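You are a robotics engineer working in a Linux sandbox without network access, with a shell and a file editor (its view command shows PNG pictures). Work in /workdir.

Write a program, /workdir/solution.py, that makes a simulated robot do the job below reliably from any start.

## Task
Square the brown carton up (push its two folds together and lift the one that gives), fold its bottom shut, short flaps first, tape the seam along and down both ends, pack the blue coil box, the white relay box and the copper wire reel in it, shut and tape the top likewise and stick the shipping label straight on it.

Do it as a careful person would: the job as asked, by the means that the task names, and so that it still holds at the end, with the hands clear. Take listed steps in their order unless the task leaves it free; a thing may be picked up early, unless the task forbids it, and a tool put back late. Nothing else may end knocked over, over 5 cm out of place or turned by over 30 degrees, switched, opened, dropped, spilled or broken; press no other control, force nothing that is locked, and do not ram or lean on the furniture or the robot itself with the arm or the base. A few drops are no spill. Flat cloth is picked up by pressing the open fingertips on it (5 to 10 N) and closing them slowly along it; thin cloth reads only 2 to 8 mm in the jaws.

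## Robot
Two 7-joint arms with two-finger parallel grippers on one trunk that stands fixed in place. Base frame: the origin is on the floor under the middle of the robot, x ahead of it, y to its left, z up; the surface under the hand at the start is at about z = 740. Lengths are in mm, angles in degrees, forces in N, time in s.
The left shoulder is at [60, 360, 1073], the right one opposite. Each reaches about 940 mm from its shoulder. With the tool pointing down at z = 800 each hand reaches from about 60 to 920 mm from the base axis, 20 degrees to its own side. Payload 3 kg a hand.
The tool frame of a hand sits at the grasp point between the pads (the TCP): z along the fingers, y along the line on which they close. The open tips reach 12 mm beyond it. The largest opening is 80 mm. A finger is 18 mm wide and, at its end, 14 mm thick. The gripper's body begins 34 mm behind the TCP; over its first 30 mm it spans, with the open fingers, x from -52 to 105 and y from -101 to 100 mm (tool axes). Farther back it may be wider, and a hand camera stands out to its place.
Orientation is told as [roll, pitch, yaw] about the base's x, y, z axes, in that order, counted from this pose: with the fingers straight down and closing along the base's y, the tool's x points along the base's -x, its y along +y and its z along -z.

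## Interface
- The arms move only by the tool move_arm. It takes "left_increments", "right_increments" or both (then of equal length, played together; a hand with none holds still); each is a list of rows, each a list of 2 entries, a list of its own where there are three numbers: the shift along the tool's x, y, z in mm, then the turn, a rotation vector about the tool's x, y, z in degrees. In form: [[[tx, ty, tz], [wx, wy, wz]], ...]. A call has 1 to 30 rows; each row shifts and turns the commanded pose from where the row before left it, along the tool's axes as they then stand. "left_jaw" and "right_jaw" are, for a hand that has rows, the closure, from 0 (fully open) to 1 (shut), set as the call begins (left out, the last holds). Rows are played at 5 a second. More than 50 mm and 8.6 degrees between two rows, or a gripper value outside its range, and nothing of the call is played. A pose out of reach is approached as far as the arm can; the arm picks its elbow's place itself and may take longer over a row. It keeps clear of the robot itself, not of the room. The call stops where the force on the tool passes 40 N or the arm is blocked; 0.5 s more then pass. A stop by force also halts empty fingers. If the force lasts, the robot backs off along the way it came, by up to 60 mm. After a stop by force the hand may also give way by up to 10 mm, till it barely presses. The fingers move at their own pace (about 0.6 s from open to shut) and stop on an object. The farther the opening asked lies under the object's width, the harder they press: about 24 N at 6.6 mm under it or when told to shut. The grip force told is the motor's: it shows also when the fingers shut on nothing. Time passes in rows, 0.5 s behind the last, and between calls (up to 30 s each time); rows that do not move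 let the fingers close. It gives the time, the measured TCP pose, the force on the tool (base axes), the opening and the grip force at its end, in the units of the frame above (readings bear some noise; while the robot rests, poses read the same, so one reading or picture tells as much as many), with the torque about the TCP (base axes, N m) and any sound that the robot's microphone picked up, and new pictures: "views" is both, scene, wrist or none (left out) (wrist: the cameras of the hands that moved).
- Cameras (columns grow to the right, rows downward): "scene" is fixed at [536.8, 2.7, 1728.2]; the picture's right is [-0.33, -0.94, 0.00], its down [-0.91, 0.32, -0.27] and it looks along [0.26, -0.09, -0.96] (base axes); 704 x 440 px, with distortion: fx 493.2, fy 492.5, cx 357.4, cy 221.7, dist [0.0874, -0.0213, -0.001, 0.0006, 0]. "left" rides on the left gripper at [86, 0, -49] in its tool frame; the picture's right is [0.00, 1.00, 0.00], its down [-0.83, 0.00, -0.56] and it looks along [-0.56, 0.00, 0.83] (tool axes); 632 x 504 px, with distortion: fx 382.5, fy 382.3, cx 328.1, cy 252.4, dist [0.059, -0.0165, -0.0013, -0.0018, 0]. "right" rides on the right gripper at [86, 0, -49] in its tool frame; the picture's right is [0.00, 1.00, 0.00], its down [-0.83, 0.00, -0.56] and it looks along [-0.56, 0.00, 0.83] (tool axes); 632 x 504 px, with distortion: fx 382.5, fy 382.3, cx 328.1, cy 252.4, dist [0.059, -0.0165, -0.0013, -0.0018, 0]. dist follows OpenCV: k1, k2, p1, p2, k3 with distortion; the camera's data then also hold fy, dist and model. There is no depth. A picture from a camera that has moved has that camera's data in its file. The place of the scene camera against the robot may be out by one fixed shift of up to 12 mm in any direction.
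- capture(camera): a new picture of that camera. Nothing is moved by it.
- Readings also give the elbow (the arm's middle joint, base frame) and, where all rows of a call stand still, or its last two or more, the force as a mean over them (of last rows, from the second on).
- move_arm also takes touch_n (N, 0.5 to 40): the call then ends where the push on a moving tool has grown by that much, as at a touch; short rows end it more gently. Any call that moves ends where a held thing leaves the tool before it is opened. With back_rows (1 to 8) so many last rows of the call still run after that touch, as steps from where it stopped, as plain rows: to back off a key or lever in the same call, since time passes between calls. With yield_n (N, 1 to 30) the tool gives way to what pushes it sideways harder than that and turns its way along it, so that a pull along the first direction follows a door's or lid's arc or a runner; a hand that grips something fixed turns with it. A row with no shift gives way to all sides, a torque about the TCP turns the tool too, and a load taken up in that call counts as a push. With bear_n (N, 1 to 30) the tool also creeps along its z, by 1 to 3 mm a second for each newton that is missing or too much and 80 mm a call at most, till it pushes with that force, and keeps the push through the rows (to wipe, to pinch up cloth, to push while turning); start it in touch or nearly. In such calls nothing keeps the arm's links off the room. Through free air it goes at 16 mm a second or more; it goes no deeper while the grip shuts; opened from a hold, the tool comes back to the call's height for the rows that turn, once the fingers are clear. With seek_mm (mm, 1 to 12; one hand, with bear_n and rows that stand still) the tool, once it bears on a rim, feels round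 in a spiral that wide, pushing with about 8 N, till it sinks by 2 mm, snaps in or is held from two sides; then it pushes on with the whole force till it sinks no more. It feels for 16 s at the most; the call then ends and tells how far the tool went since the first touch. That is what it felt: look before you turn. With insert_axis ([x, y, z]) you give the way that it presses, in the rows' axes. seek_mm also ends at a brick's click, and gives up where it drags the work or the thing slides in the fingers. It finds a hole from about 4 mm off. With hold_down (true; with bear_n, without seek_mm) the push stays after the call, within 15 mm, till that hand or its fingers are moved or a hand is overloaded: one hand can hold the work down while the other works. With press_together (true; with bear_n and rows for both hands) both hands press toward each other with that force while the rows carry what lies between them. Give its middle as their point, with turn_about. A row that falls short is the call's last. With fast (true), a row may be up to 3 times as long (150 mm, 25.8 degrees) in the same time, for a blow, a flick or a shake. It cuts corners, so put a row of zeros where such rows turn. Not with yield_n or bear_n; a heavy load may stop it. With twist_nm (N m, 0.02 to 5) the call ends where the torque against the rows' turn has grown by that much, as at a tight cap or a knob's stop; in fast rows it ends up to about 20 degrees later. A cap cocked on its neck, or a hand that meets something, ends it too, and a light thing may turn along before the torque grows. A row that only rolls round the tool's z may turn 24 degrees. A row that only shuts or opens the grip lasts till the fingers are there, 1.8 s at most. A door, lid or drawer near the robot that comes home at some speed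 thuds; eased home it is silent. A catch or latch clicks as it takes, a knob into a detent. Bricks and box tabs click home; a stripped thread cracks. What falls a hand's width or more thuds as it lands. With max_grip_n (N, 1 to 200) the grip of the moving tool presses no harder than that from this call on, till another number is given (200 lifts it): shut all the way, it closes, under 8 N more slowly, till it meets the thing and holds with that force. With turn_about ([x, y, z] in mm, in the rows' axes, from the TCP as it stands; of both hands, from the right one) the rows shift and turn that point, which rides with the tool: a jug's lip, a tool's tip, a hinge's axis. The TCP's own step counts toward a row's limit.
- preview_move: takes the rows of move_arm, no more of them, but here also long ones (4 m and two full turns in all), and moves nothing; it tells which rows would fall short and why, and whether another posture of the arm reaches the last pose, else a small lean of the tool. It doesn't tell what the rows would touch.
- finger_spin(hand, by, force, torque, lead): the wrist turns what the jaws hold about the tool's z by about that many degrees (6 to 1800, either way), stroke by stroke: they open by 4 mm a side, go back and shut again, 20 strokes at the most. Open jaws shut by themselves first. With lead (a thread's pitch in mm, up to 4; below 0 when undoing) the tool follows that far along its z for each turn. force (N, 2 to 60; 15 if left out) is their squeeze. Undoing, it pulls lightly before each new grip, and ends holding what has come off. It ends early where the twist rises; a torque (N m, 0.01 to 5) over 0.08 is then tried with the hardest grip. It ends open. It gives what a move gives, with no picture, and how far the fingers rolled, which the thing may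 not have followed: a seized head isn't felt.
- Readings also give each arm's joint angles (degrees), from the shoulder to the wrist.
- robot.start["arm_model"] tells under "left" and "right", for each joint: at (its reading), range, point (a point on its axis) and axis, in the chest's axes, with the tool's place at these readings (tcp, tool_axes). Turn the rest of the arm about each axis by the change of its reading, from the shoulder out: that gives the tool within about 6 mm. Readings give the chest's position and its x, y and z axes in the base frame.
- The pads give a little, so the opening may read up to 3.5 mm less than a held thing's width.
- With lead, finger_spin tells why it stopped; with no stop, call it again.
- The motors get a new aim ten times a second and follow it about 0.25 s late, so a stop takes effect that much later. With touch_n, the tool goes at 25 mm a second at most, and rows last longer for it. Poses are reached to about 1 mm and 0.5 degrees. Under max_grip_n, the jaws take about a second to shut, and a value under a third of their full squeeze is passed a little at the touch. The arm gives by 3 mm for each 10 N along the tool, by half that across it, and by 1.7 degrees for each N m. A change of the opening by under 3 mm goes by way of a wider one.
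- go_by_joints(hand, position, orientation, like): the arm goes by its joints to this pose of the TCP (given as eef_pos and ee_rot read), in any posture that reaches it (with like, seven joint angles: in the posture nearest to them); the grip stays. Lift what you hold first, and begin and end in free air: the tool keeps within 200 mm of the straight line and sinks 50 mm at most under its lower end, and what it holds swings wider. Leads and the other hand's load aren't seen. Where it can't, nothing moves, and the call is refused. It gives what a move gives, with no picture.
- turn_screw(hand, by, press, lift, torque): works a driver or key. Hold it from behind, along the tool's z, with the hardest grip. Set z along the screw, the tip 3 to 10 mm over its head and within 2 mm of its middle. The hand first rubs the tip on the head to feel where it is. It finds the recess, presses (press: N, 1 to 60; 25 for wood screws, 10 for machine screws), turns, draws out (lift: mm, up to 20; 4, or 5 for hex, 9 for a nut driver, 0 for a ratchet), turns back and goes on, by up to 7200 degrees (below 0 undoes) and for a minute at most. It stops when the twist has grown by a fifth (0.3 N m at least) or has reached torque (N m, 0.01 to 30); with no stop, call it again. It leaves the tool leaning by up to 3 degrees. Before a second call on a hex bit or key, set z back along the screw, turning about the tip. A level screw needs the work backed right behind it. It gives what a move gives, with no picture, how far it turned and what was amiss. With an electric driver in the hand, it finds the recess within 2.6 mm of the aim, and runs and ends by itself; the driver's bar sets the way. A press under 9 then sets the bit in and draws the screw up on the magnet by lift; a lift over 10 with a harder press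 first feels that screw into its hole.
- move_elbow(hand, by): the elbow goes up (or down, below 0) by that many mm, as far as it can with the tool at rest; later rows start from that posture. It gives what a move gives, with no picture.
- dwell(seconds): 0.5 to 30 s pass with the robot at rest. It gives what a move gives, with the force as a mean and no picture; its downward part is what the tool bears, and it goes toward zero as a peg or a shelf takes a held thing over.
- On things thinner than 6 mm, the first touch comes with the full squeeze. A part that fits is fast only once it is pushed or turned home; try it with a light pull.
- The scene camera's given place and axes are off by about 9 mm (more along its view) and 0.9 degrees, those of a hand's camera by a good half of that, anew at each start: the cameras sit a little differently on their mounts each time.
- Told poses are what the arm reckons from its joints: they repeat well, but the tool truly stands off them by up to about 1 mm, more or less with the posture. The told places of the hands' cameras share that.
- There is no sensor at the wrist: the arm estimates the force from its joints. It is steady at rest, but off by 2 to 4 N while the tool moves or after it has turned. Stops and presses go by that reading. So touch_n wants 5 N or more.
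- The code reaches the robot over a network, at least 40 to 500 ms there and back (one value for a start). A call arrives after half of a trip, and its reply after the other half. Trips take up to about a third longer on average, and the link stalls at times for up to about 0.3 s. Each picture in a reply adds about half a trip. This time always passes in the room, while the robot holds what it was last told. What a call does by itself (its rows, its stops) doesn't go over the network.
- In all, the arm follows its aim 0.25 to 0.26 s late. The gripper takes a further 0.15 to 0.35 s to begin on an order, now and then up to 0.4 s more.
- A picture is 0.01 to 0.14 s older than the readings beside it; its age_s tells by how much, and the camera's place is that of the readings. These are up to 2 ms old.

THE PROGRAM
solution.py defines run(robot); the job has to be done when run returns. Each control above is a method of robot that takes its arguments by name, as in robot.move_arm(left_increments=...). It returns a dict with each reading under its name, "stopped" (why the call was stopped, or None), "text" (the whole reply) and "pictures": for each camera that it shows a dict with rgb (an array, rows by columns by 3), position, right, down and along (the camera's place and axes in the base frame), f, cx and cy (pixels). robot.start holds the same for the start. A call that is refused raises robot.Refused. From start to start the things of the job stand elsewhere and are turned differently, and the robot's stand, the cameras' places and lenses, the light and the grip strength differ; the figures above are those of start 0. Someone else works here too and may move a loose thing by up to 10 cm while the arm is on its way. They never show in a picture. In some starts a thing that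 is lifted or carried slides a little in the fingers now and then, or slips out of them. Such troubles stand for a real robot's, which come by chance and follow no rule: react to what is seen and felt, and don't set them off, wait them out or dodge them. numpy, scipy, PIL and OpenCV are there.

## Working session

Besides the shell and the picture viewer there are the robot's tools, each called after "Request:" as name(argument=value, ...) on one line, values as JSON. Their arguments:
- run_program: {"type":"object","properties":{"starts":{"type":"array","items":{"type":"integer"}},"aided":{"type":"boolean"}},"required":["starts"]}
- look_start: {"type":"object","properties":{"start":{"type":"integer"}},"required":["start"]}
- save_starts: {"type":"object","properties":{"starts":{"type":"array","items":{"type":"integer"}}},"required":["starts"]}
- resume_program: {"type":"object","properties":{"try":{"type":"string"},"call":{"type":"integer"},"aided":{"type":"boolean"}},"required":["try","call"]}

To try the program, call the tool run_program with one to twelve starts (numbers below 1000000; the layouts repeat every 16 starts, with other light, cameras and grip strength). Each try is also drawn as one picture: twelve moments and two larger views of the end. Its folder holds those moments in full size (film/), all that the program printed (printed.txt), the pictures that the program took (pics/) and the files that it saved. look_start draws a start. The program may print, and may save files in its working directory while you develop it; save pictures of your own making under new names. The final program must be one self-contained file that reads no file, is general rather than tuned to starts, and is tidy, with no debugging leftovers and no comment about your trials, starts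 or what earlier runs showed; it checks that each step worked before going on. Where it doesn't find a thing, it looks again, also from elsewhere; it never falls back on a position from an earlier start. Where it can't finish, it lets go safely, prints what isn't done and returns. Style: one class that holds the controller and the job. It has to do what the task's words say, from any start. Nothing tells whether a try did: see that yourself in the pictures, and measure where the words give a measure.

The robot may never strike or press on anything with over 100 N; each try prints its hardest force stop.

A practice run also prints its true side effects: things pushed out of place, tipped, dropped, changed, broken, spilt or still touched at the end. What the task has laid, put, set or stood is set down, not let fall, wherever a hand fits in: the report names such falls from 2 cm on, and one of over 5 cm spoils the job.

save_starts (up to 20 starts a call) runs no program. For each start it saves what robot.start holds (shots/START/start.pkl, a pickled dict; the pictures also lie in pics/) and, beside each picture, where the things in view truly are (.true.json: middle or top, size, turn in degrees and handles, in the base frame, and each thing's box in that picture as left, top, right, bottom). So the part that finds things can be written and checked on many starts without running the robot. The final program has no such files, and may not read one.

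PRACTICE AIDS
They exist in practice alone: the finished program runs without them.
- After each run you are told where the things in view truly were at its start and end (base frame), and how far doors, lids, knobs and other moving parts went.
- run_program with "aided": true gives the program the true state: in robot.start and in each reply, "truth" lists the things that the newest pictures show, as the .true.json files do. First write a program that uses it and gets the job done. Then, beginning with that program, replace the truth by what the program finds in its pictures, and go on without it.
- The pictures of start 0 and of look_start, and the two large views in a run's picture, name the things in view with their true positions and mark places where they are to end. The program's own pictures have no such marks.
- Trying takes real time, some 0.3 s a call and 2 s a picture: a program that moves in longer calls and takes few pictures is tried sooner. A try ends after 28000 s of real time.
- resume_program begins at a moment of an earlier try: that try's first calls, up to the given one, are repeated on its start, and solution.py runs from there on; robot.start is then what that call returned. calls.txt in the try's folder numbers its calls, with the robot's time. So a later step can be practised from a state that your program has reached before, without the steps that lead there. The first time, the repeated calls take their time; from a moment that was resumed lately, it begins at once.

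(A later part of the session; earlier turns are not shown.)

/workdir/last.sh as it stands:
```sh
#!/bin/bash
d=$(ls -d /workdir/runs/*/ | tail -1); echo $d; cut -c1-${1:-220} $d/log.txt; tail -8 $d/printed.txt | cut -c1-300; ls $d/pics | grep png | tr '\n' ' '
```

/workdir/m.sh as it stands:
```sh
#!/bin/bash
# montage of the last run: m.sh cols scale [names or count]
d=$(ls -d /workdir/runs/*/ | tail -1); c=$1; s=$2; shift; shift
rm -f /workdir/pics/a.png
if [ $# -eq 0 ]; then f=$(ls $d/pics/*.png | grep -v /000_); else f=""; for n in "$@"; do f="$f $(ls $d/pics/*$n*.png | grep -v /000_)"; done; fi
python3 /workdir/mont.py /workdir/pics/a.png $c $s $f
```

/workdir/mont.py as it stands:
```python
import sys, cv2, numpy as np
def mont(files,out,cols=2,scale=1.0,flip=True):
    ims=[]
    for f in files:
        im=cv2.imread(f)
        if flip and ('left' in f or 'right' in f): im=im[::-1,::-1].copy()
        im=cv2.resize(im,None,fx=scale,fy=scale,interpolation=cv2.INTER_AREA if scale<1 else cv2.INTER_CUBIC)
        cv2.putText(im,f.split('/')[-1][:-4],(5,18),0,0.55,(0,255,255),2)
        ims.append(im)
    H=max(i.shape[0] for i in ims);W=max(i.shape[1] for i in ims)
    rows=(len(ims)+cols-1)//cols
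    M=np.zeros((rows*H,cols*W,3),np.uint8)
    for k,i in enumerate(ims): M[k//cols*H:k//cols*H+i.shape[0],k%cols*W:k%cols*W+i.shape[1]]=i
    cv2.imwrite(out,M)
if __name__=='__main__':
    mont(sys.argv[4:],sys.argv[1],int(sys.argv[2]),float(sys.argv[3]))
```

Request:
resume_program(try="032_start9", call=133, aided=true)

```text
start 9: the program ran to its end; ended at 323 s after 26 calls; force stops 0; side effects: none; picture: runs/033_start9/film.png
truly, at the start (base frame, mm): brown carton middle [694.0, -136.0, 742.0], turned -81.0 degrees; blue coil box middle [724.0, 60.0, 758.0], turned -120.0 degrees; brown carton inside top [650.0, -143.0, 818.0], turned -81.0 degrees; white relay box middle [668.0, 259.0, 757.0], turned 141.0 degrees; copper wire reel middle [762.0, 212.0, 760.0], turned -32.0 degrees; shipping label middle [864.0, 142.0, 815.0], turned -114.0 degrees; brown carton left bottom flap middle [604.0, -115.0, 748.0], turned to 0.0 degrees (shut 90.0, open 0.0); brown carton front bottom flap middle [606.0, -150.0, 742.0], turned to 0.0 degrees (shut 90.0, open 0.0); brown carton back bottom flap middle [629.0, -298.0, 751.0], turned to 0.0 degrees (shut 90.0, open 0.0); brown carton left wall middle [688.0, -101.0, 748.0], turned to 2.0 degrees (shut 90.0, open 0.0); masking tape middle [790.0, 355.0, 752.0], turned -90.0 degrees; brown carton back wall middle [717.0, -284.0, 751.0], turned to 178.0 degrees (shut 90.0, open 0.0); label feeder middle [894.0, 129.0, 777.0], turned -114.0 degrees; brown carton left top flap middle [772.0, -88.0, 748.0], turned to 0.0 degrees (shut 90.0, open 0.0); brown carton front top flap middle [781.0, -122.0, 742.0], turned to 0.0 degrees (shut 90.0, open 0.0); brown carton back top flap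 middle [805.0, -270.0, 751.0], turned to 0.0 degrees (shut 90.0, open 0.0)
truly, at the end (base frame, mm): brown carton middle [658.0, -207.0, 792.0], turned 180.0 degrees; blue coil box middle [621.0, 150.0, 758.0], turned 0.0 degrees; brown carton inside top [658.0, -130.0, 748.0], turned 180.0 degrees; shipping label middle [864.0, 142.0, 815.0], turned -114.0 degrees; brown carton back top flap middle [652.0, -54.0, 881.0], turned to 1.4 degrees (shut 90.0, open 0.0); brown carton front top flap middle [658.0, -207.0, 881.0], turned to 0.2 degrees (shut 90.0, open 0.0); brown carton back wall middle [652.0, -53.0, 792.0], turned to 92.6 degrees (shut 90.0, open 0.0); brown carton right top flap middle [543.0, -129.0, 877.0], turned to 0.0 degrees (shut 90.0, open 0.0); red tape gun middle [758.0, -508.0, 769.0], turned -8.0 degrees; brown carton left top flap middle [766.0, -131.0, 877.0], turned to 1.3 degrees (shut 90.0, open 0.0); masking tape middle [790.0, 355.0, 752.0], turned -90.0 degrees; brown carton right wall middle [543.0, -129.0, 792.0], turned to 87.4 degrees (shut 90.0, open 0.0); label feeder middle [894.0, 129.0, 777.0], turned -114.0 degrees; brown carton back bottom flap middle [652.0, -91.0, 742.0], turned to 90.1 degrees (shut 90.0, open 0.0); brown carton front bottom flap middle [658.0, -169.0, 742.0], turned to 90.2 degrees (shut 90.0, open 0.0); brown carton right bottom flap middle [581.0, -128.0, 746.0], turned to 89.9 degrees (shut 90.0, open 0.0)
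truly, parts that move: brown carton left bottom flap turns from 90 (shut) to 0 (open) degrees: 0 at the start, 0 to 90 on the way, 89.9 at the end; brown carton front bottom flap turns from 90 (shut) to 0 (open) degrees: 0 at the start, 0 to 90.3 on the way, 90.2 at the end; brown carton back bottom flap turns from 90 (shut) to 0 (open) degrees: 0 at the start, 0 to 90.3 on the way, 90.1 at the end; brown carton left wall turns from 90 (shut) to 0 (open) degrees: 2 at the start, 2 to 87.5 on the way, 87.4 at the end; brown carton back wall turns from 90 (shut) to 0 (open) degrees: 178 at the start, 92.6 to 178 on the way, 92.6 at the end; brown carton left top flap turns from 90 (shut) to 0 (open) degrees: 0 at the start, 0 to 1.5 on the way, 1.3 at the end; brown carton front top flap turns from 90 (shut) to 0 (open) degrees: 0 at the start, -0.3 to 0.2 on the way, 0.2 at the end; brown carton back top flap turns from 90 (shut) to 0 (open) degrees: 0 at the start, 0 to 2 on the way, 1.4 at the end
```

```bash
cd /workdir; ./last.sh 250; ./m.sh 3 0.8; tail -3 runs/033_start9/calls.txt
```

```text
/workdir/runs/033_start9/
268.2  l at [ 600.5  198.  1034. ] err [  0.5  -2.  -16. ] 1.1 F [ 0.9  1.1 -1. ] w 40.0  
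268.2  r at [ 719.9 -519.4  799.8] err [ 0.1 -0.9 -0.2] 0.4 F [ 0.4  0.9 -2.4] w 21.8  
    q [-58.0, 27.0, 82.3, 116.0, -30.9, 64.5, 38.2] [-44.3, 51.7, 36.2, 93.5, -38.9, 48.0, 16.7]
269.6  r at [ 719.8 -519.3  770.9] err [ 0.  -0.8  0.9] 0.7 F [-0.4  1.5 -0.5] w 21.8  
271.5 grip {'right_jaw': 0.25} 40.0 59.9 [ 1.5  0.9 -1.6] [1.7 2.  1.3] 
273.1  r at [ 718.8 -519.4  970.1] err [-1.  -0.9  0.1] 0.4 F [1.6 0.4 1.2] w 59.9  
{'name': 'red tape gun', 'centre': [758.0, -508.0, 769.0], 'size': [307.0, 125.0, 58.0], 'yaw': -8.0, 'tilt': 0, 'foot_top_z': [740.0, 798.0], 'handles': [[663.0, -512.0, 769.0]]}
278.9  l at [520.2 -29.2 878. ] err [ -0.8   0.4 -19. ] 1.1 F [ 6.1  1.3 -0.9] w 40.0  
284.8  l at [ 599.8  197.8 1034.4] err [ -0.2  -2.2 -15.6] 1.0 F [ 0.4  0.6 -1.1] w 40.0  
289.6  l at [733.9 -27.  864.3] err [ -1.9  -0.1 -19.3] 0.9 F [-3.4 -4.3 -1.5] w 43.7  
289.6  r at [ 629.  -215.7  883.5] err [-0.2 -0.5 -0.1] 0.0 F [2.2 0.7 3.2] w 44.0  
    C[661.0, -198.0, 866.0] y-29 t90 bbf=90 btf=1 bw=92 fbf=90 ftf=0 lbf=90 ltf=0 lw=87 rbf=90 rw=87
291.4  l at [727.6 -39.4 863.3] err [  1.6   4.9 -20.3] 1.3 F [ 2.2  3.8 -2.3] w 44.0  
291.4  r at [ 637.7 -202.3  882.7] err [-1.4 -4.5 -0.9] 0.5 F [-2.8 -4.5  3.4] w 44.0  
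    C[661.0, -196.0, 866.0] y-29 t90 bbf=90 btf=1 bw=92 fbf=90 ftf=0 lbf=90 ltf=0 lw=87 rbf=90 rw=87
293.9  l at [648.6 -37.8 863.8] err [ -0.2   4.  -18.8] 0.9 F [-2.1  4.9  0.6] w 44.0  
293.9  r at [ 649.9 -224.3  883.2] err [ 1.1 -6.1  0.6] 0.4 F [ 1.9 -5.8  4.9] w 44.0  
    C[668.0, -208.0, 867.0] y0 t90 bbf=90 btf=2 bw=92 fbf=90 ftf=0 lbf=90 ltf=0 lw=87 rbf=90 rw=87
295.1  l at [647.1 -21.6 864.1] err [ -1.7   0.2 -19.5] 0.9 F [-2.3 -3.1 -2.2] w 43.7  
295.1  r at [ 648.6 -239.8  883.1] err [-0.2 -1.6 -0.5] 0.3 F [1.4 3.5 3.6] w 44.0  
    C[667.0, -208.0, 866.0] y0 t90 bbf=90 btf=1 bw=92 fbf=90 ftf=0 lbf=90 ltf=0 lw=87 rbf=90 rw=87
298.1  l at [669.7 -20.3 848.9] err [ -2.3   1.5 -19.1] 0.8 F [-0.6 -2.7  0.4] w 43.7  
298.1  r at [ 671.4 -239.8  867.8] err [-0.6 -1.6 -0.2] 0.1 F [3.  1.5 4.7] w 44.0  
    q [-12.9, 80.1, 60.4, 63.8, -5.7, 74.7, -48.6] [-43.4, 77.9, 66.7, 77.2, -15.1, 88.0, -55.4]
300.0  l at [671.  -37.8 848.6] err [ -1.    4.  -19.4] 0.8 F [ 0.4  5.1 -1.1] w 44.0  
300.0  r at [ 672.8 -223.9  867.9] err [ 0.8 -5.7 -0.1] 0.2 F [ 2.4 -5.3  6. ] w 44.0  
    C[668.0, -207.0, 867.0] y0 t90 bbf=90 btf=1 bw=92 fbf=90 ftf=0 lbf=90 ltf=0 lw=87 rbf=89 rw=87
304.6  l at [642.9 -35.2 845. ] err [  1.9   6.6 -16.5] 1.0 F [-1.   7.5  3.5] w 44.8  
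304.6  r at [ 640.2 -224.3  860.9] err [-0.8 -6.1 -0.6] 0.7 F [-0.7 -9.1  2.2] w 44.8  
    C[639.0, -207.0, 854.0] y87 t93 bbf=90 btf=1 bw=92 fbf=90 ftf=0 lbf=89 ltf=1 lw=87 rbf=89 rw=87
    q [1.1, 54.0, 30.7, 114.3, -18.2, -33.5, -78.4] [-51.7, 57.7, 47.0, 127.8, -62.9, -20.2, -71.9]
305.9  l at [641.8 -35.8 837.9] err [  0.8   6.  -16.6] 0.8 F [-0.7  7.1  2.9] w 44.8  
305.9  r at [ 640.1 -224.6  857. ] err [-0.9 -6.4  2.5] 0.5 F [ 1.6 -7.7  9.9] w 43.3  
306.9  l at [639.5 -21.9 835.5] err [ -1.5  -0.1 -19. ] 1.0 F [-2.8 -4.8 -2.4] w 43.7  
306.9  r at [ 641.1 -239.4  854.2] err [ 0.1 -1.2 -0.3] 0.2 F [1.6 3.4 3.4] w 44.0  
    C[639.0, -207.0, 854.0] y92 t93 bbf=90 btf=1 bw=92 fbf=90 ftf=0 lbf=89 ltf=1 lw=87 rbf=89 rw=87
310.7  l at [667.9 -21.3 861.4] err [ -2.1   0.5 -19.1] 0.8 F [-0.7 -1.6 -0.4] w 43.7  
310.7  r at [ 669.1 -239.5  880.7] err [-0.9 -1.3  0.2] 0.3 F [1.9 2.2 5.1] w 44.0  
    q [-10.1, 73.1, 51.8, 65.8, 5.6, 74.1, -52.7] [-45.0, 78.5, 69.4, 78.5, -17.0, 88.4, -53.5]
312.6  l at [668.8 -38.2 861.1] err [ -1.2   3.6 -19.4] 0.7 F [-1.   4.9 -1. ] w 44.0  
312.6  r at [ 671.  -223.6  880.8] err [ 1.  -5.4  0.3] 0.5 F [ 4.7 -6.1  4. ] w 44.0  
    C[640.0, -209.0, 854.0] y92 t93 bbf=90 btf=1 bw=92 fbf=90 ftf=0 lbf=89 lw=87 rbf=89 rtf=0 rw=87
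317.1  l at [655.5 -35.8 808.1] err [ -1.    6.  -19.4] 0.9 F [-1.9  4.3 -0.8] w 43.7  
317.1  r at [ 656.3 -223.   828.4] err [-0.2 -4.8  0.9] 0.4 F [ 3.4 -3.6  4.8] w 44.0  
    C[657.0, -206.0, 793.0] y179 t90 bbf=90 btf=1 bw=92 fbf=90 ftf=0 lbf=89 ltf=1 lw=87 rbf=89 rtf=0 rw=87
    q [-0.4, 61.4, 32.7, 108.9, -18.3, -32.2, -83.6] [-44.8, 61.2, 40.3, 120.1, -69.1, -24.0, -64.9]
318.3  l at [655.8 -36.8 802.4] err [ -0.7   5.  -18.1] 0.7 F [-1.4  1.3  1.1] w 44.0  
318.3  r at [ 656.4 -223.8  822. ] err [-0.1 -5.6  1.5] 0.5 F [ 1.7 -4.4  6.5] w 44.0  
319.6  l at [655.  -14.4 801.7] err [ -1.5   2.4 -18.8] 0.8 F [-2.7 -2.7 -1.4] w 43.7  
319.6  r at [ 656.5 -244.3  821.1] err [ 0.  -1.1  0.6] 0.3 F [1.9 3.9 2.8] w 44.0  
    C[658.0, -207.0, 792.0] y180 t90 bbf=90 btf=1 bw=92 fbf=90 ftf=0 lbf=89 ltf=1 lw=87 rbf=89 rtf=0 rw=87
323.0  l at [ 598.4  176.4 1045.8] err [ -1.6  -1.1 -16.2] 0.6 F [-2.8 -0.4 -0.8] w 43.7  
323.0  r at [ 598.4 -438.4 1062.9] err [-1.6 -0.9  0.9] 0.3 F [2.4 4.  2.8] w 44.0  
    C[658.0, -207.0, 792.0] y180 t90 bbf=90 btf=1 bw=92 ftf=0 ltf=1 rtf=0 rw=87
188_scene.png 189_left.png 196_scene.png 202_scene.png 208_scene.png 210_scene.png 157 319.7 s capture
158 323.0 s move_arm
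159 323.1 s capture
```

View /workdir/pics/a.png

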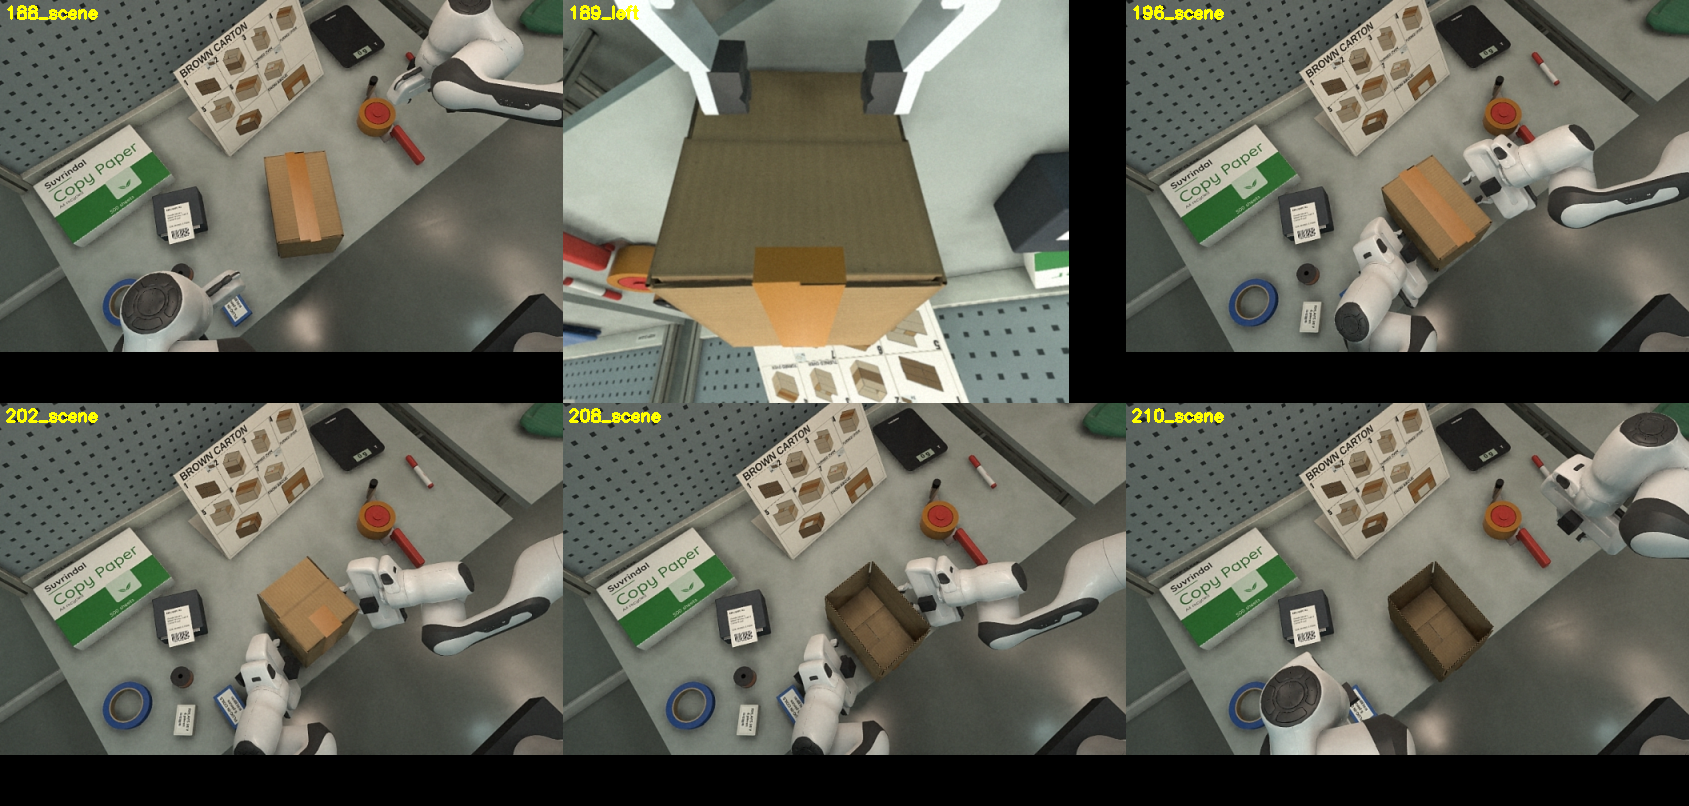

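```bash
cd /workdir; ls; cat dev.py
```

```text
__pycache__
dev.py
kin.py
last.sh
layouts.py
m.sh
mont.py
pics
runs
shots
solution.py
start0
t.py
tools_sheet.py
vis.py
import numpy as np, time, os, pickle
from scipy.spatial.transform import Rotation as Rot
np.set_printoptions(precision=1,suppress=True,linewidth=200)
R0=np.diag([-1.,1.,-1.])
X,Y,Z=np.eye(3)
def V(*a): return np.array(a,float)
def unit(v): v=np.array(v,float); return v/np.linalg.norm(v)
def rot(rpy): return Rot.from_euler('xyz',rpy,degrees=True).as_matrix()@R0
def turn(ax,deg): return Rot.from_rotvec(unit(ax)*np.radians(deg)).as_matrix()
def frame(z,x):
    z=unit(z); x=unit(np.array(x,float)-z*(np.array(x,float)@z)); return np.array([x,np.cross(z,x),z]).T
def look(cam, target, up=(0,0,1)):
    al=unit(np.array(target,float)-cam)
    u=np.array(up,float); d=unit(-(u-al*(u@al))); r=np.cross(d,al)
    C=np.array([[0,1,0],[-.8262,0,-.5633],[-.5633,0,.8262]]).T
    R=Rot.from_matrix(np.array([r,d,al]).T@np.linalg.inv(C)).as_matrix()
    return np.array(cam)-R@np.array([86,0,-49.]),R
class J:
    def __init__(s,robot):
        s.r=robot; s.last=robot.start; s.truth={}; s.cmd={h:s.pose(h) for h in('left','right')}; s.note(s.last)
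    def pose(s,h): return np.array(s.last[h+'_eef_pos']),rot(s.last[h+'_ee_rot'])
    def F(s,h): return np.array(s.last[h+'_wrist_force'])
    def note(s,r):
        for t in r.get('truth') or []: s.truth[t['name']]=t
    def rows(s,start,path,step,deg,counts=None):
        p0,Ra=start; rows=[]; ns=[]
        for k,(p,R) in enumerate(path):
            p=np.array(p,float); rv=Rot.from_matrix(Ra.T@R).as_rotvec()
            n=int(max(np.linalg.norm(p-p0)/step,np.degrees(np.linalg.norm(rv))/deg)+1-1e-6) or 1
            if counts: n=counts[k]
            ns.append(n); Rc=Ra
            for i in range(n):
                rows.append([[float(v) for v in Rc.T@(p-p0)/n],[float(v) for v in np.degrees(rv)/n]])
                Rc=Rc@Rot.from_rotvec(rv/n).as_matrix()
            p0,Ra=p,R
        return rows,ns
    def move(s,left=None,right=None,step=40,deg=8,views=None,base='cmd',hold=0,tag='',**k):
        paths={h:([p] if isinstance(p,tuple) else p) for h,p in(('left',left),('right',right)) if p is not None}
        st={h:(s.pose(h) if base=='meas' else s.cmd[h]) for h in paths}
        rs={h:s.rows(st[h],paths[h],step,deg) for h in paths}
        if len(paths)==2 and len(paths['left'])==len(paths['right']):
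            c=[max(a,b) for a,b in zip(rs['left'][1],rs['right'][1])]
            rs={h:s.rows(st[h],paths[h],step,deg,c) for h in paths}
        n=max(len(r[0]) for r in rs.values())+hold
        rs={h:r[0]+[[[0,0,0],[0,0,0]]]*(n-len(r[0])) for h,r in rs.items()}
        t=time.time()
        for h in paths:
            m=min(reach(h,*p) for p in paths[h])
            if m<12: print('   !! reach margin',h,round(m))
        for i in range(0,n,30):
            kw=dict(k)
            if views and i+30>=n: kw['views']=views
            s.last=s.r.move_arm(**{h+'_increments':r[i:i+30] for h,r in rs.items()},**kw); s.note(s.last)
            if s.last['stopped'] or any('out of reach' in k for k in s.last): break
        for h in paths:
            s.cmd[h]=(np.array(paths[h][-1][0],float),paths[h][-1][1])
            p,R=s.pose(h)
            print('%.1f'%s.last['time_s'],tag,h[0],'at',p,'err',p-s.cmd[h][0],'%.1f'%np.degrees(Rot.from_matrix(R.T@s.cmd[h][1]).magnitude()),'F',s.F(h),'w',s.last[h+'_gripper_width'],(s.last['stopped'] or '')[:110],s.extra())
            if s.last['stopped'] or any('out of reach' in k for k in s.last) or any(q in k for q in('bear_n','yield_n','press_together')): s.cmd[h]=s.pose(h)
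        return s.last
    def extra(s):
        return {k[:60]:str(v)[:100] for k,v in s.last.items() if not k.startswith('stop') and not any(k.endswith(e) for e in('mean force','eef_pos','ee_rot','wrist_force','wrist_torque','gripper_width','gripper_force','joint angles','elbow','time_s','chest position','chest axes','stopped','text','truth','pictures','z of'))} or ''
    def snap(s,c='scene'):
        r=s.r.capture(camera=c); s.note(r); return r
    def angles(s):
        o=[]
        for t in s.last.get('truth') or []:
            n=t['name'].replace('brown carton','').strip()
            if 'now' in t: o.append(''.join(w[0] for w in n.split())+'=%d'%t['now'])
            elif n=='': o.append('C%s y%d t%d'%(t['centre'],t['yaw'],t['tilt']))
        print('   ',' '.join(sorted(o)))

    def grip(s,rows=4,**k):
        z=[[[0,0,0],[0,0,0]]]*rows
        kw={h+'_increments':z for h in('left','right') if h+'_jaw' in k}
        s.last=s.r.move_arm(**kw,**k); s.note(s.last)
        print('%.1f'%s.last['time_s'],'grip',k,s.last['left_gripper_width'],s.last['right_gripper_width'],s.F('left'),s.F('right'),s.extra())
    def wait(s,t):
        s.last=s.r.dwell(seconds=t); s.note(s.last)
    def joints(s,h,p,R,like=None):
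        rpy=Rot.from_matrix(R@R0).as_euler('xyz',degrees=True)
        k={} if like is None else {'like':[float(v) for v in like]}
        s.last=s.r.go_by_joints(hand=h,position=[float(v) for v in p],orientation=[float(v) for v in rpy],**k); s.note(s.last)
        s.cmd[h]=s.pose(h)
        print('%.1f'%s.last['time_s'],'joints',h[0],s.pose(h)[0],s.last[h+'_joint angles'],s.last['stopped'] or '',s.extra())
    def q(s):
        print('    q',s.last['left_joint angles'],s.last['right_joint angles'])
def tip(p,R,off=(0,0,12)): return (np.array(p,float)-R@np.array(off,float),R)
import builtins, sys
_log=open('log.txt','w') if os.path.basename(os.path.dirname(os.getcwd()))=='runs' else None
def print(*a,**k):
    builtins.print(*a,**k,file=_log or sys.stdout,flush=True)
def axes(az): a=np.radians(az); u=V(np.cos(a),np.sin(a),0); return u,np.cross(Z,u)
def sqpose(P,az,half,phi,tau=42):
    s,w=axes(az); d=turn(w,-phi)@-Z; t=np.radians(tau)
    return {h:tip(P+g*w*half,frame(-g*w*np.sin(t)+d*np.cos(t),g*w),(-9,0,12)) for h,g in(('left',1),('right',-1))}
def both(ps): return {h:[p[h] for p in ps] for h in('left','right')}
def flap_pose(H,e,a,r,t,gap=0):
    a=np.radians(a); t=np.radians(t); d=Z*np.cos(a)-e*np.sin(a); n=e*np.cos(a)+Z*np.sin(a)
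    R=frame(-Z*np.cos(t)-e*np.sin(t),e)
    return tip(H+d*r+n*(3.5+gap),R,(9 if n@R[:,0]<0 else -9,0,12))
def centre(j):
    T={t['name']:t for t in j.last.get('truth') or []} or j.truth
    c=T['brown carton']; s,w=axes(c['yaw']); C=V(*c['centre'][:2],0)
    th=np.radians(j.truth['brown carton left wall']['now'])
    return C+w*76.75+s*75/np.tan(th),c['yaw']
def pad(P,R,n=Z,g=0):
    "pose whose fingertip block touches the plane (normal n) at P"
    l=R.T@n; hy=g/2+14
    sup=np.array([-np.clip(l[0]*8,-1,1)*9,-np.clip(l[1]*8,-1,1)*hy,12])
    corner=np.array([-np.sign(l[0])*9,-np.sign(l[1])*hy,12])
    p=np.array(P,float)-R@sup
    return p-n*((p+R@corner-P)@n),R

def reach(h,p,R):
    z=R[:,2]; v=np.array(p)-210*z-V(60,360 if h=='left' else -360,1073); a=v@z
    return 719-np.hypot(a,np.linalg.norm(v-a*z)-88)
def gun(P,az,g):
    u,w=axes(az); g=np.radians(g); f=u*np.cos(g)-Z*np.sin(g); n=u*np.sin(g)+Z*np.cos(g)
    return P-178*f+36*n,frame(w,-f)
def gunstate(j):
    g=[t for t in j.last.get('truth') or [] if 'gun' in t['name']]
    if g:
        p,R=j.pose('right'); print('    gun in hand',R.T@(V(*g[0]['centre'])-p),g[0]['yaw'],g[0]['tilt'])
    o=[{k:v for k,v in t.items() if k!='box'} for t in j.last.get('truth') or [] if 'tape' in t['name'] and 'gun' not in t['name'] and 'mask' not in t['name']]
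    if o: print(o)
def roll(T,az,a,h,b,g,F):
    "roller touching surface point (a,h) whose outward normal is b deg from up toward +s, with force F"
    s,w=axes(az); b=np.radians(b); N=s*np.sin(b)+Z*np.cos(b); n=s*np.sin(np.radians(g))+Z*np.cos(np.radians(g))
    return gun(T+s*a+Z*h+N*12-F*(0.4*N+1.0*n*(n@N)),az,g)
```

```bash
cd /workdir; ls runs; cat vis.py; cat kin.py | head -80; cat layouts.py; cat last.sh; cat m.sh
```

```text
002_start0
003_start0
004_start11
005_start11
006_start11
007_start11
008_start11
009_start11
010_start0
010_start11
011_start11
012_start9
013_start9
014_start9
015_start9
016_start9
017_start9
018_start9
019_start9
020_start9
021_start9
022_start9
023_start9
024_start9
025_start9
026_start9
027_start9
028_start9
029_start9
030_start9
031_start9
032_start9
033_start9
import numpy as np, cv2, json
def load(path):
    c=json.load(open(path[:-4]+'.json')); c['rgb']=cv2.imread(path)[:,:,::-1]; return c
def KD(c): return np.array([[c['f'],0,c['cx']],[0,c['fy'],c['cy']],[0,0,1.]]),np.array(c['dist'],float)
def axes(c): return np.array([c['right'],c['down'],c['along']],float)
def proj(c,P):
    P=np.asarray(P,float); q=(P-np.array(c['position']))@axes(c).T
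    x=q[...,0]/q[...,2]; y=q[...,1]/q[...,2]; k1,k2,p1,p2,k3=c['dist']; r=x*x+y*y; g=1+k1*r+k2*r*r
    return np.stack([c['f']*(x*g+2*p1*x*y+p2*(r+2*x*x))+c['cx'],c['fy']*(y*g+p1*(r+2*y*y)+2*p2*x*y)+c['cy']],-1)
def ray(c,px):
    K,D=KD(c); n=cv2.undistortPoints(np.array(px,float).reshape(-1,1,2),K,D).reshape(-1,2)
    return np.c_[n,np.ones(len(n))]@axes(c)
def onz(c,px,z):
    d=ray(c,px); o=np.array(c['position']); return o+d*((z-o[2])/d[:,2])[:,None]
def ortho(c,o,ex,ey,nx,ny,res):
    a,b=np.meshgrid(np.arange(nx)*res,np.arange(ny)*res)
    m=proj(c,np.array(o,float)+a[...,None]*np.array(ex)+b[...,None]*np.array(ey)).astype(np.float32)
    return cv2.remap(np.ascontiguousarray(c['rgb']),m[...,0],m[...,1],cv2.INTER_CUBIC)
import numpy as np, pickle
from scipy.spatial.transform import Rotation as Rot
def rodr(a,t):
    K=np.array([[0,-a[2],a[1]],[a[2],0,-a[0]],[-a[1],a[0],0]])
    return np.eye(3)+np.sin(t)*K+(1-np.cos(t))*K@K
def logR(R):
    v=np.array([R[2,1]-R[1,2],R[0,2]-R[2,0],R[1,0]-R[0,1]])/2; s=np.linalg.norm(v); c=(np.trace(R)-1)/2
    if s<1e-6: return v if c>0 else Rot.from_matrix(R).as_rotvec()
    return v/s*np.arctan2(s,c)
class Arm:
    def __init__(s,m,chest=(0,0,1073.)):
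        s.at=np.array(m['at']); s.rng=np.array(m['range']); s.pt=np.array(m['point'])+chest
        s.ax=np.array(m['axis']); s.ax/=np.linalg.norm(s.ax,axis=1)[:,None]
        s.tcp=np.array(m['tcp'])+chest; s.R=Rot.from_matrix(np.array(m['tool_axes']).T).as_matrix()
    def fk(s,q):
        R=np.eye(3); t=np.zeros(3); P=[];A=[]
        for i in range(7):
            P.append(R@s.pt[i]+t); A.append(R@s.ax[i])
            r=rodr(s.ax[i],np.radians(q[i]-s.at[i]))
            t=t+R@(s.pt[i]-r@s.pt[i]); R=R@r
        return R@s.tcp+t,R@s.R,np.array(P),np.array(A)
    def ik(s,p,R,q,rest=None,it=60,gain=0.1):
        q=np.array(q,float)
        for k in range(it):
            pc,Rc,P,A=s.fk(q)
            e=np.r_[(p-pc)/300,logR(R@Rc.T)]
            Jm=np.vstack([np.cross(A,pc-P).T/300,A.T])
            Ji=Jm.T@np.linalg.inv(Jm@Jm.T+1e-3*np.eye(6))
            dq=Ji@e
            if rest is not None and k<it-8:
                mid=s.rng.mean(1); half=(s.rng[:,1]-s.rng[:,0])/2; u=(q-mid)/half
                g=np.radians(rest-q)*np.array([.2,.2,1,.2,.3,.2,.05])-2*u**9
                dq+=(np.eye(7)-Ji@Jm)@g*gain*3
            elif np.linalg.norm(e)<1e-3: break
            m=np.abs(dq).max()
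            if m>.3: dq*=.3/m
            q=np.clip(q+np.degrees(dq),s.rng[:,0],s.rng[:,1])
        pc,Rc,P,A=s.fk(q)
        return q,np.linalg.norm(p-pc),np.degrees(np.linalg.norm(logR(R@Rc.T)))
_m=pickle.load(open('/workdir/shots/0/start.pkl','rb'))['arm_model']
ARM={h:Arm(_m[h]) for h in _m}
REST=np.array([10,20,0,100,0,60,0.])
def solve(h,p,R,q=None,show=True):
    a=ARM[h]; best=None
    seeds=[q] if q is not None else [REST+np.array([0,0,0,0,q5,0,q7]) for q7 in(-150,-60,0,80) for q5 in (-60,0,60)]
    for s0 in seeds:
        q1,e,d=a.ik(np.array(p,float),R,s0,REST)
        c=e+d*3+0.002*np.abs(q1-REST)[:6].sum()
        if best is None or c<best[0]: best=(c,q1,e,d)
    _,q1,e,d=best
    P=a.fk(q1)[2]
    if show: print(h[0],np.round(p),'q',np.round(q1),'err %.1f %.1f'%(e,d),'elbow',P[3].round(),'wrist',P[5].round())
    return q1,e,d
import json,glob,numpy as np,cv2
T={}
for s in range(16):
    d={}
    for f in glob.glob(f'shots/{s}/pics/*.true.json'):
        for t in json.load(open(f))['things']: d[t['name']]=t
    T[s]=d
if __name__=='__main__':
    S=0.32; W,H=int(1300*S),int(620*S)
    M=np.full((H*4,W*4,3),255,np.uint8)
    for s,d in T.items():
        im=M[s//4*H:s//4*H+H,s%4*W:s%4*W+W]
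        def px(p): return (int((520-p[1])*S),int((1120-p[0])*S))
        def rect(c,sz,yaw,col,off=(0,0)):
            a=np.radians(yaw); e=np.array([np.cos(a),np.sin(a)]); f=np.array([-e[1],e[0]])
            P=[np.array(c[:2])+e*(off[0]+i*sz[0]/2)+f*(off[1]+k*sz[1]/2) for i,k in((1,1),(1,-1),(-1,-1),(-1,1))]
            cv2.polylines(im,[np.array([px(p) for p in P])],True,col,1)
        for y in range(-700,500,100): cv2.line(im,px((500,y)),px((1120,y)),(200,200,200) if y else (120,120,120))
        for x in range(600,1120,100): cv2.line(im,px((x,520)),px((x,-780)),(220,220,220))
        for n,t in d.items():
            if n=='brown carton': rect(t['centre'],(370,254),t['yaw'],(0,90,160),(75,0))
            elif 'carton' in n or 'size' not in t: continue
            else: rect(t['centre'],t['size'],t['yaw'],(255,0,0) if 'blue' in n else (0,0,255) if 'gun' in n else (0,150,0) if n in('white relay box','copper wire reel') else (0,0,0))
        cv2.putText(im,str(s),(3,15),0,.5,(0,0,0),1); cv2.rectangle(im,(0,0),(W-1,H-1),(0,0,0))
    cv2.imwrite('pics/a.png',M)
    print(sorted({n for d in T.values() for n in d}))
#!/bin/bash
d=$(ls -d /workdir/runs/*/ | tail -1); echo $d; cut -c1-${1:-220} $d/log.txt; tail -8 $d/printed.txt | cut -c1-300; ls $d/pics | grep png | tr '\n' ' '
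#!/bin/bash
# montage of the last run: m.sh cols scale [names or count]
d=$(ls -d /workdir/runs/*/ | tail -1); c=$1; s=$2; shift; shift
rm -f /workdir/pics/a.png
if [ $# -eq 0 ]; then f=$(ls $d/pics/*.png | grep -v /000_); else f=""; for n in "$@"; do f="$f $(ls $d/pics/*$n*.png | grep -v /000_)"; done; fi
python3 /workdir/mont.py /workdir/pics/a.png $c $s $f
```

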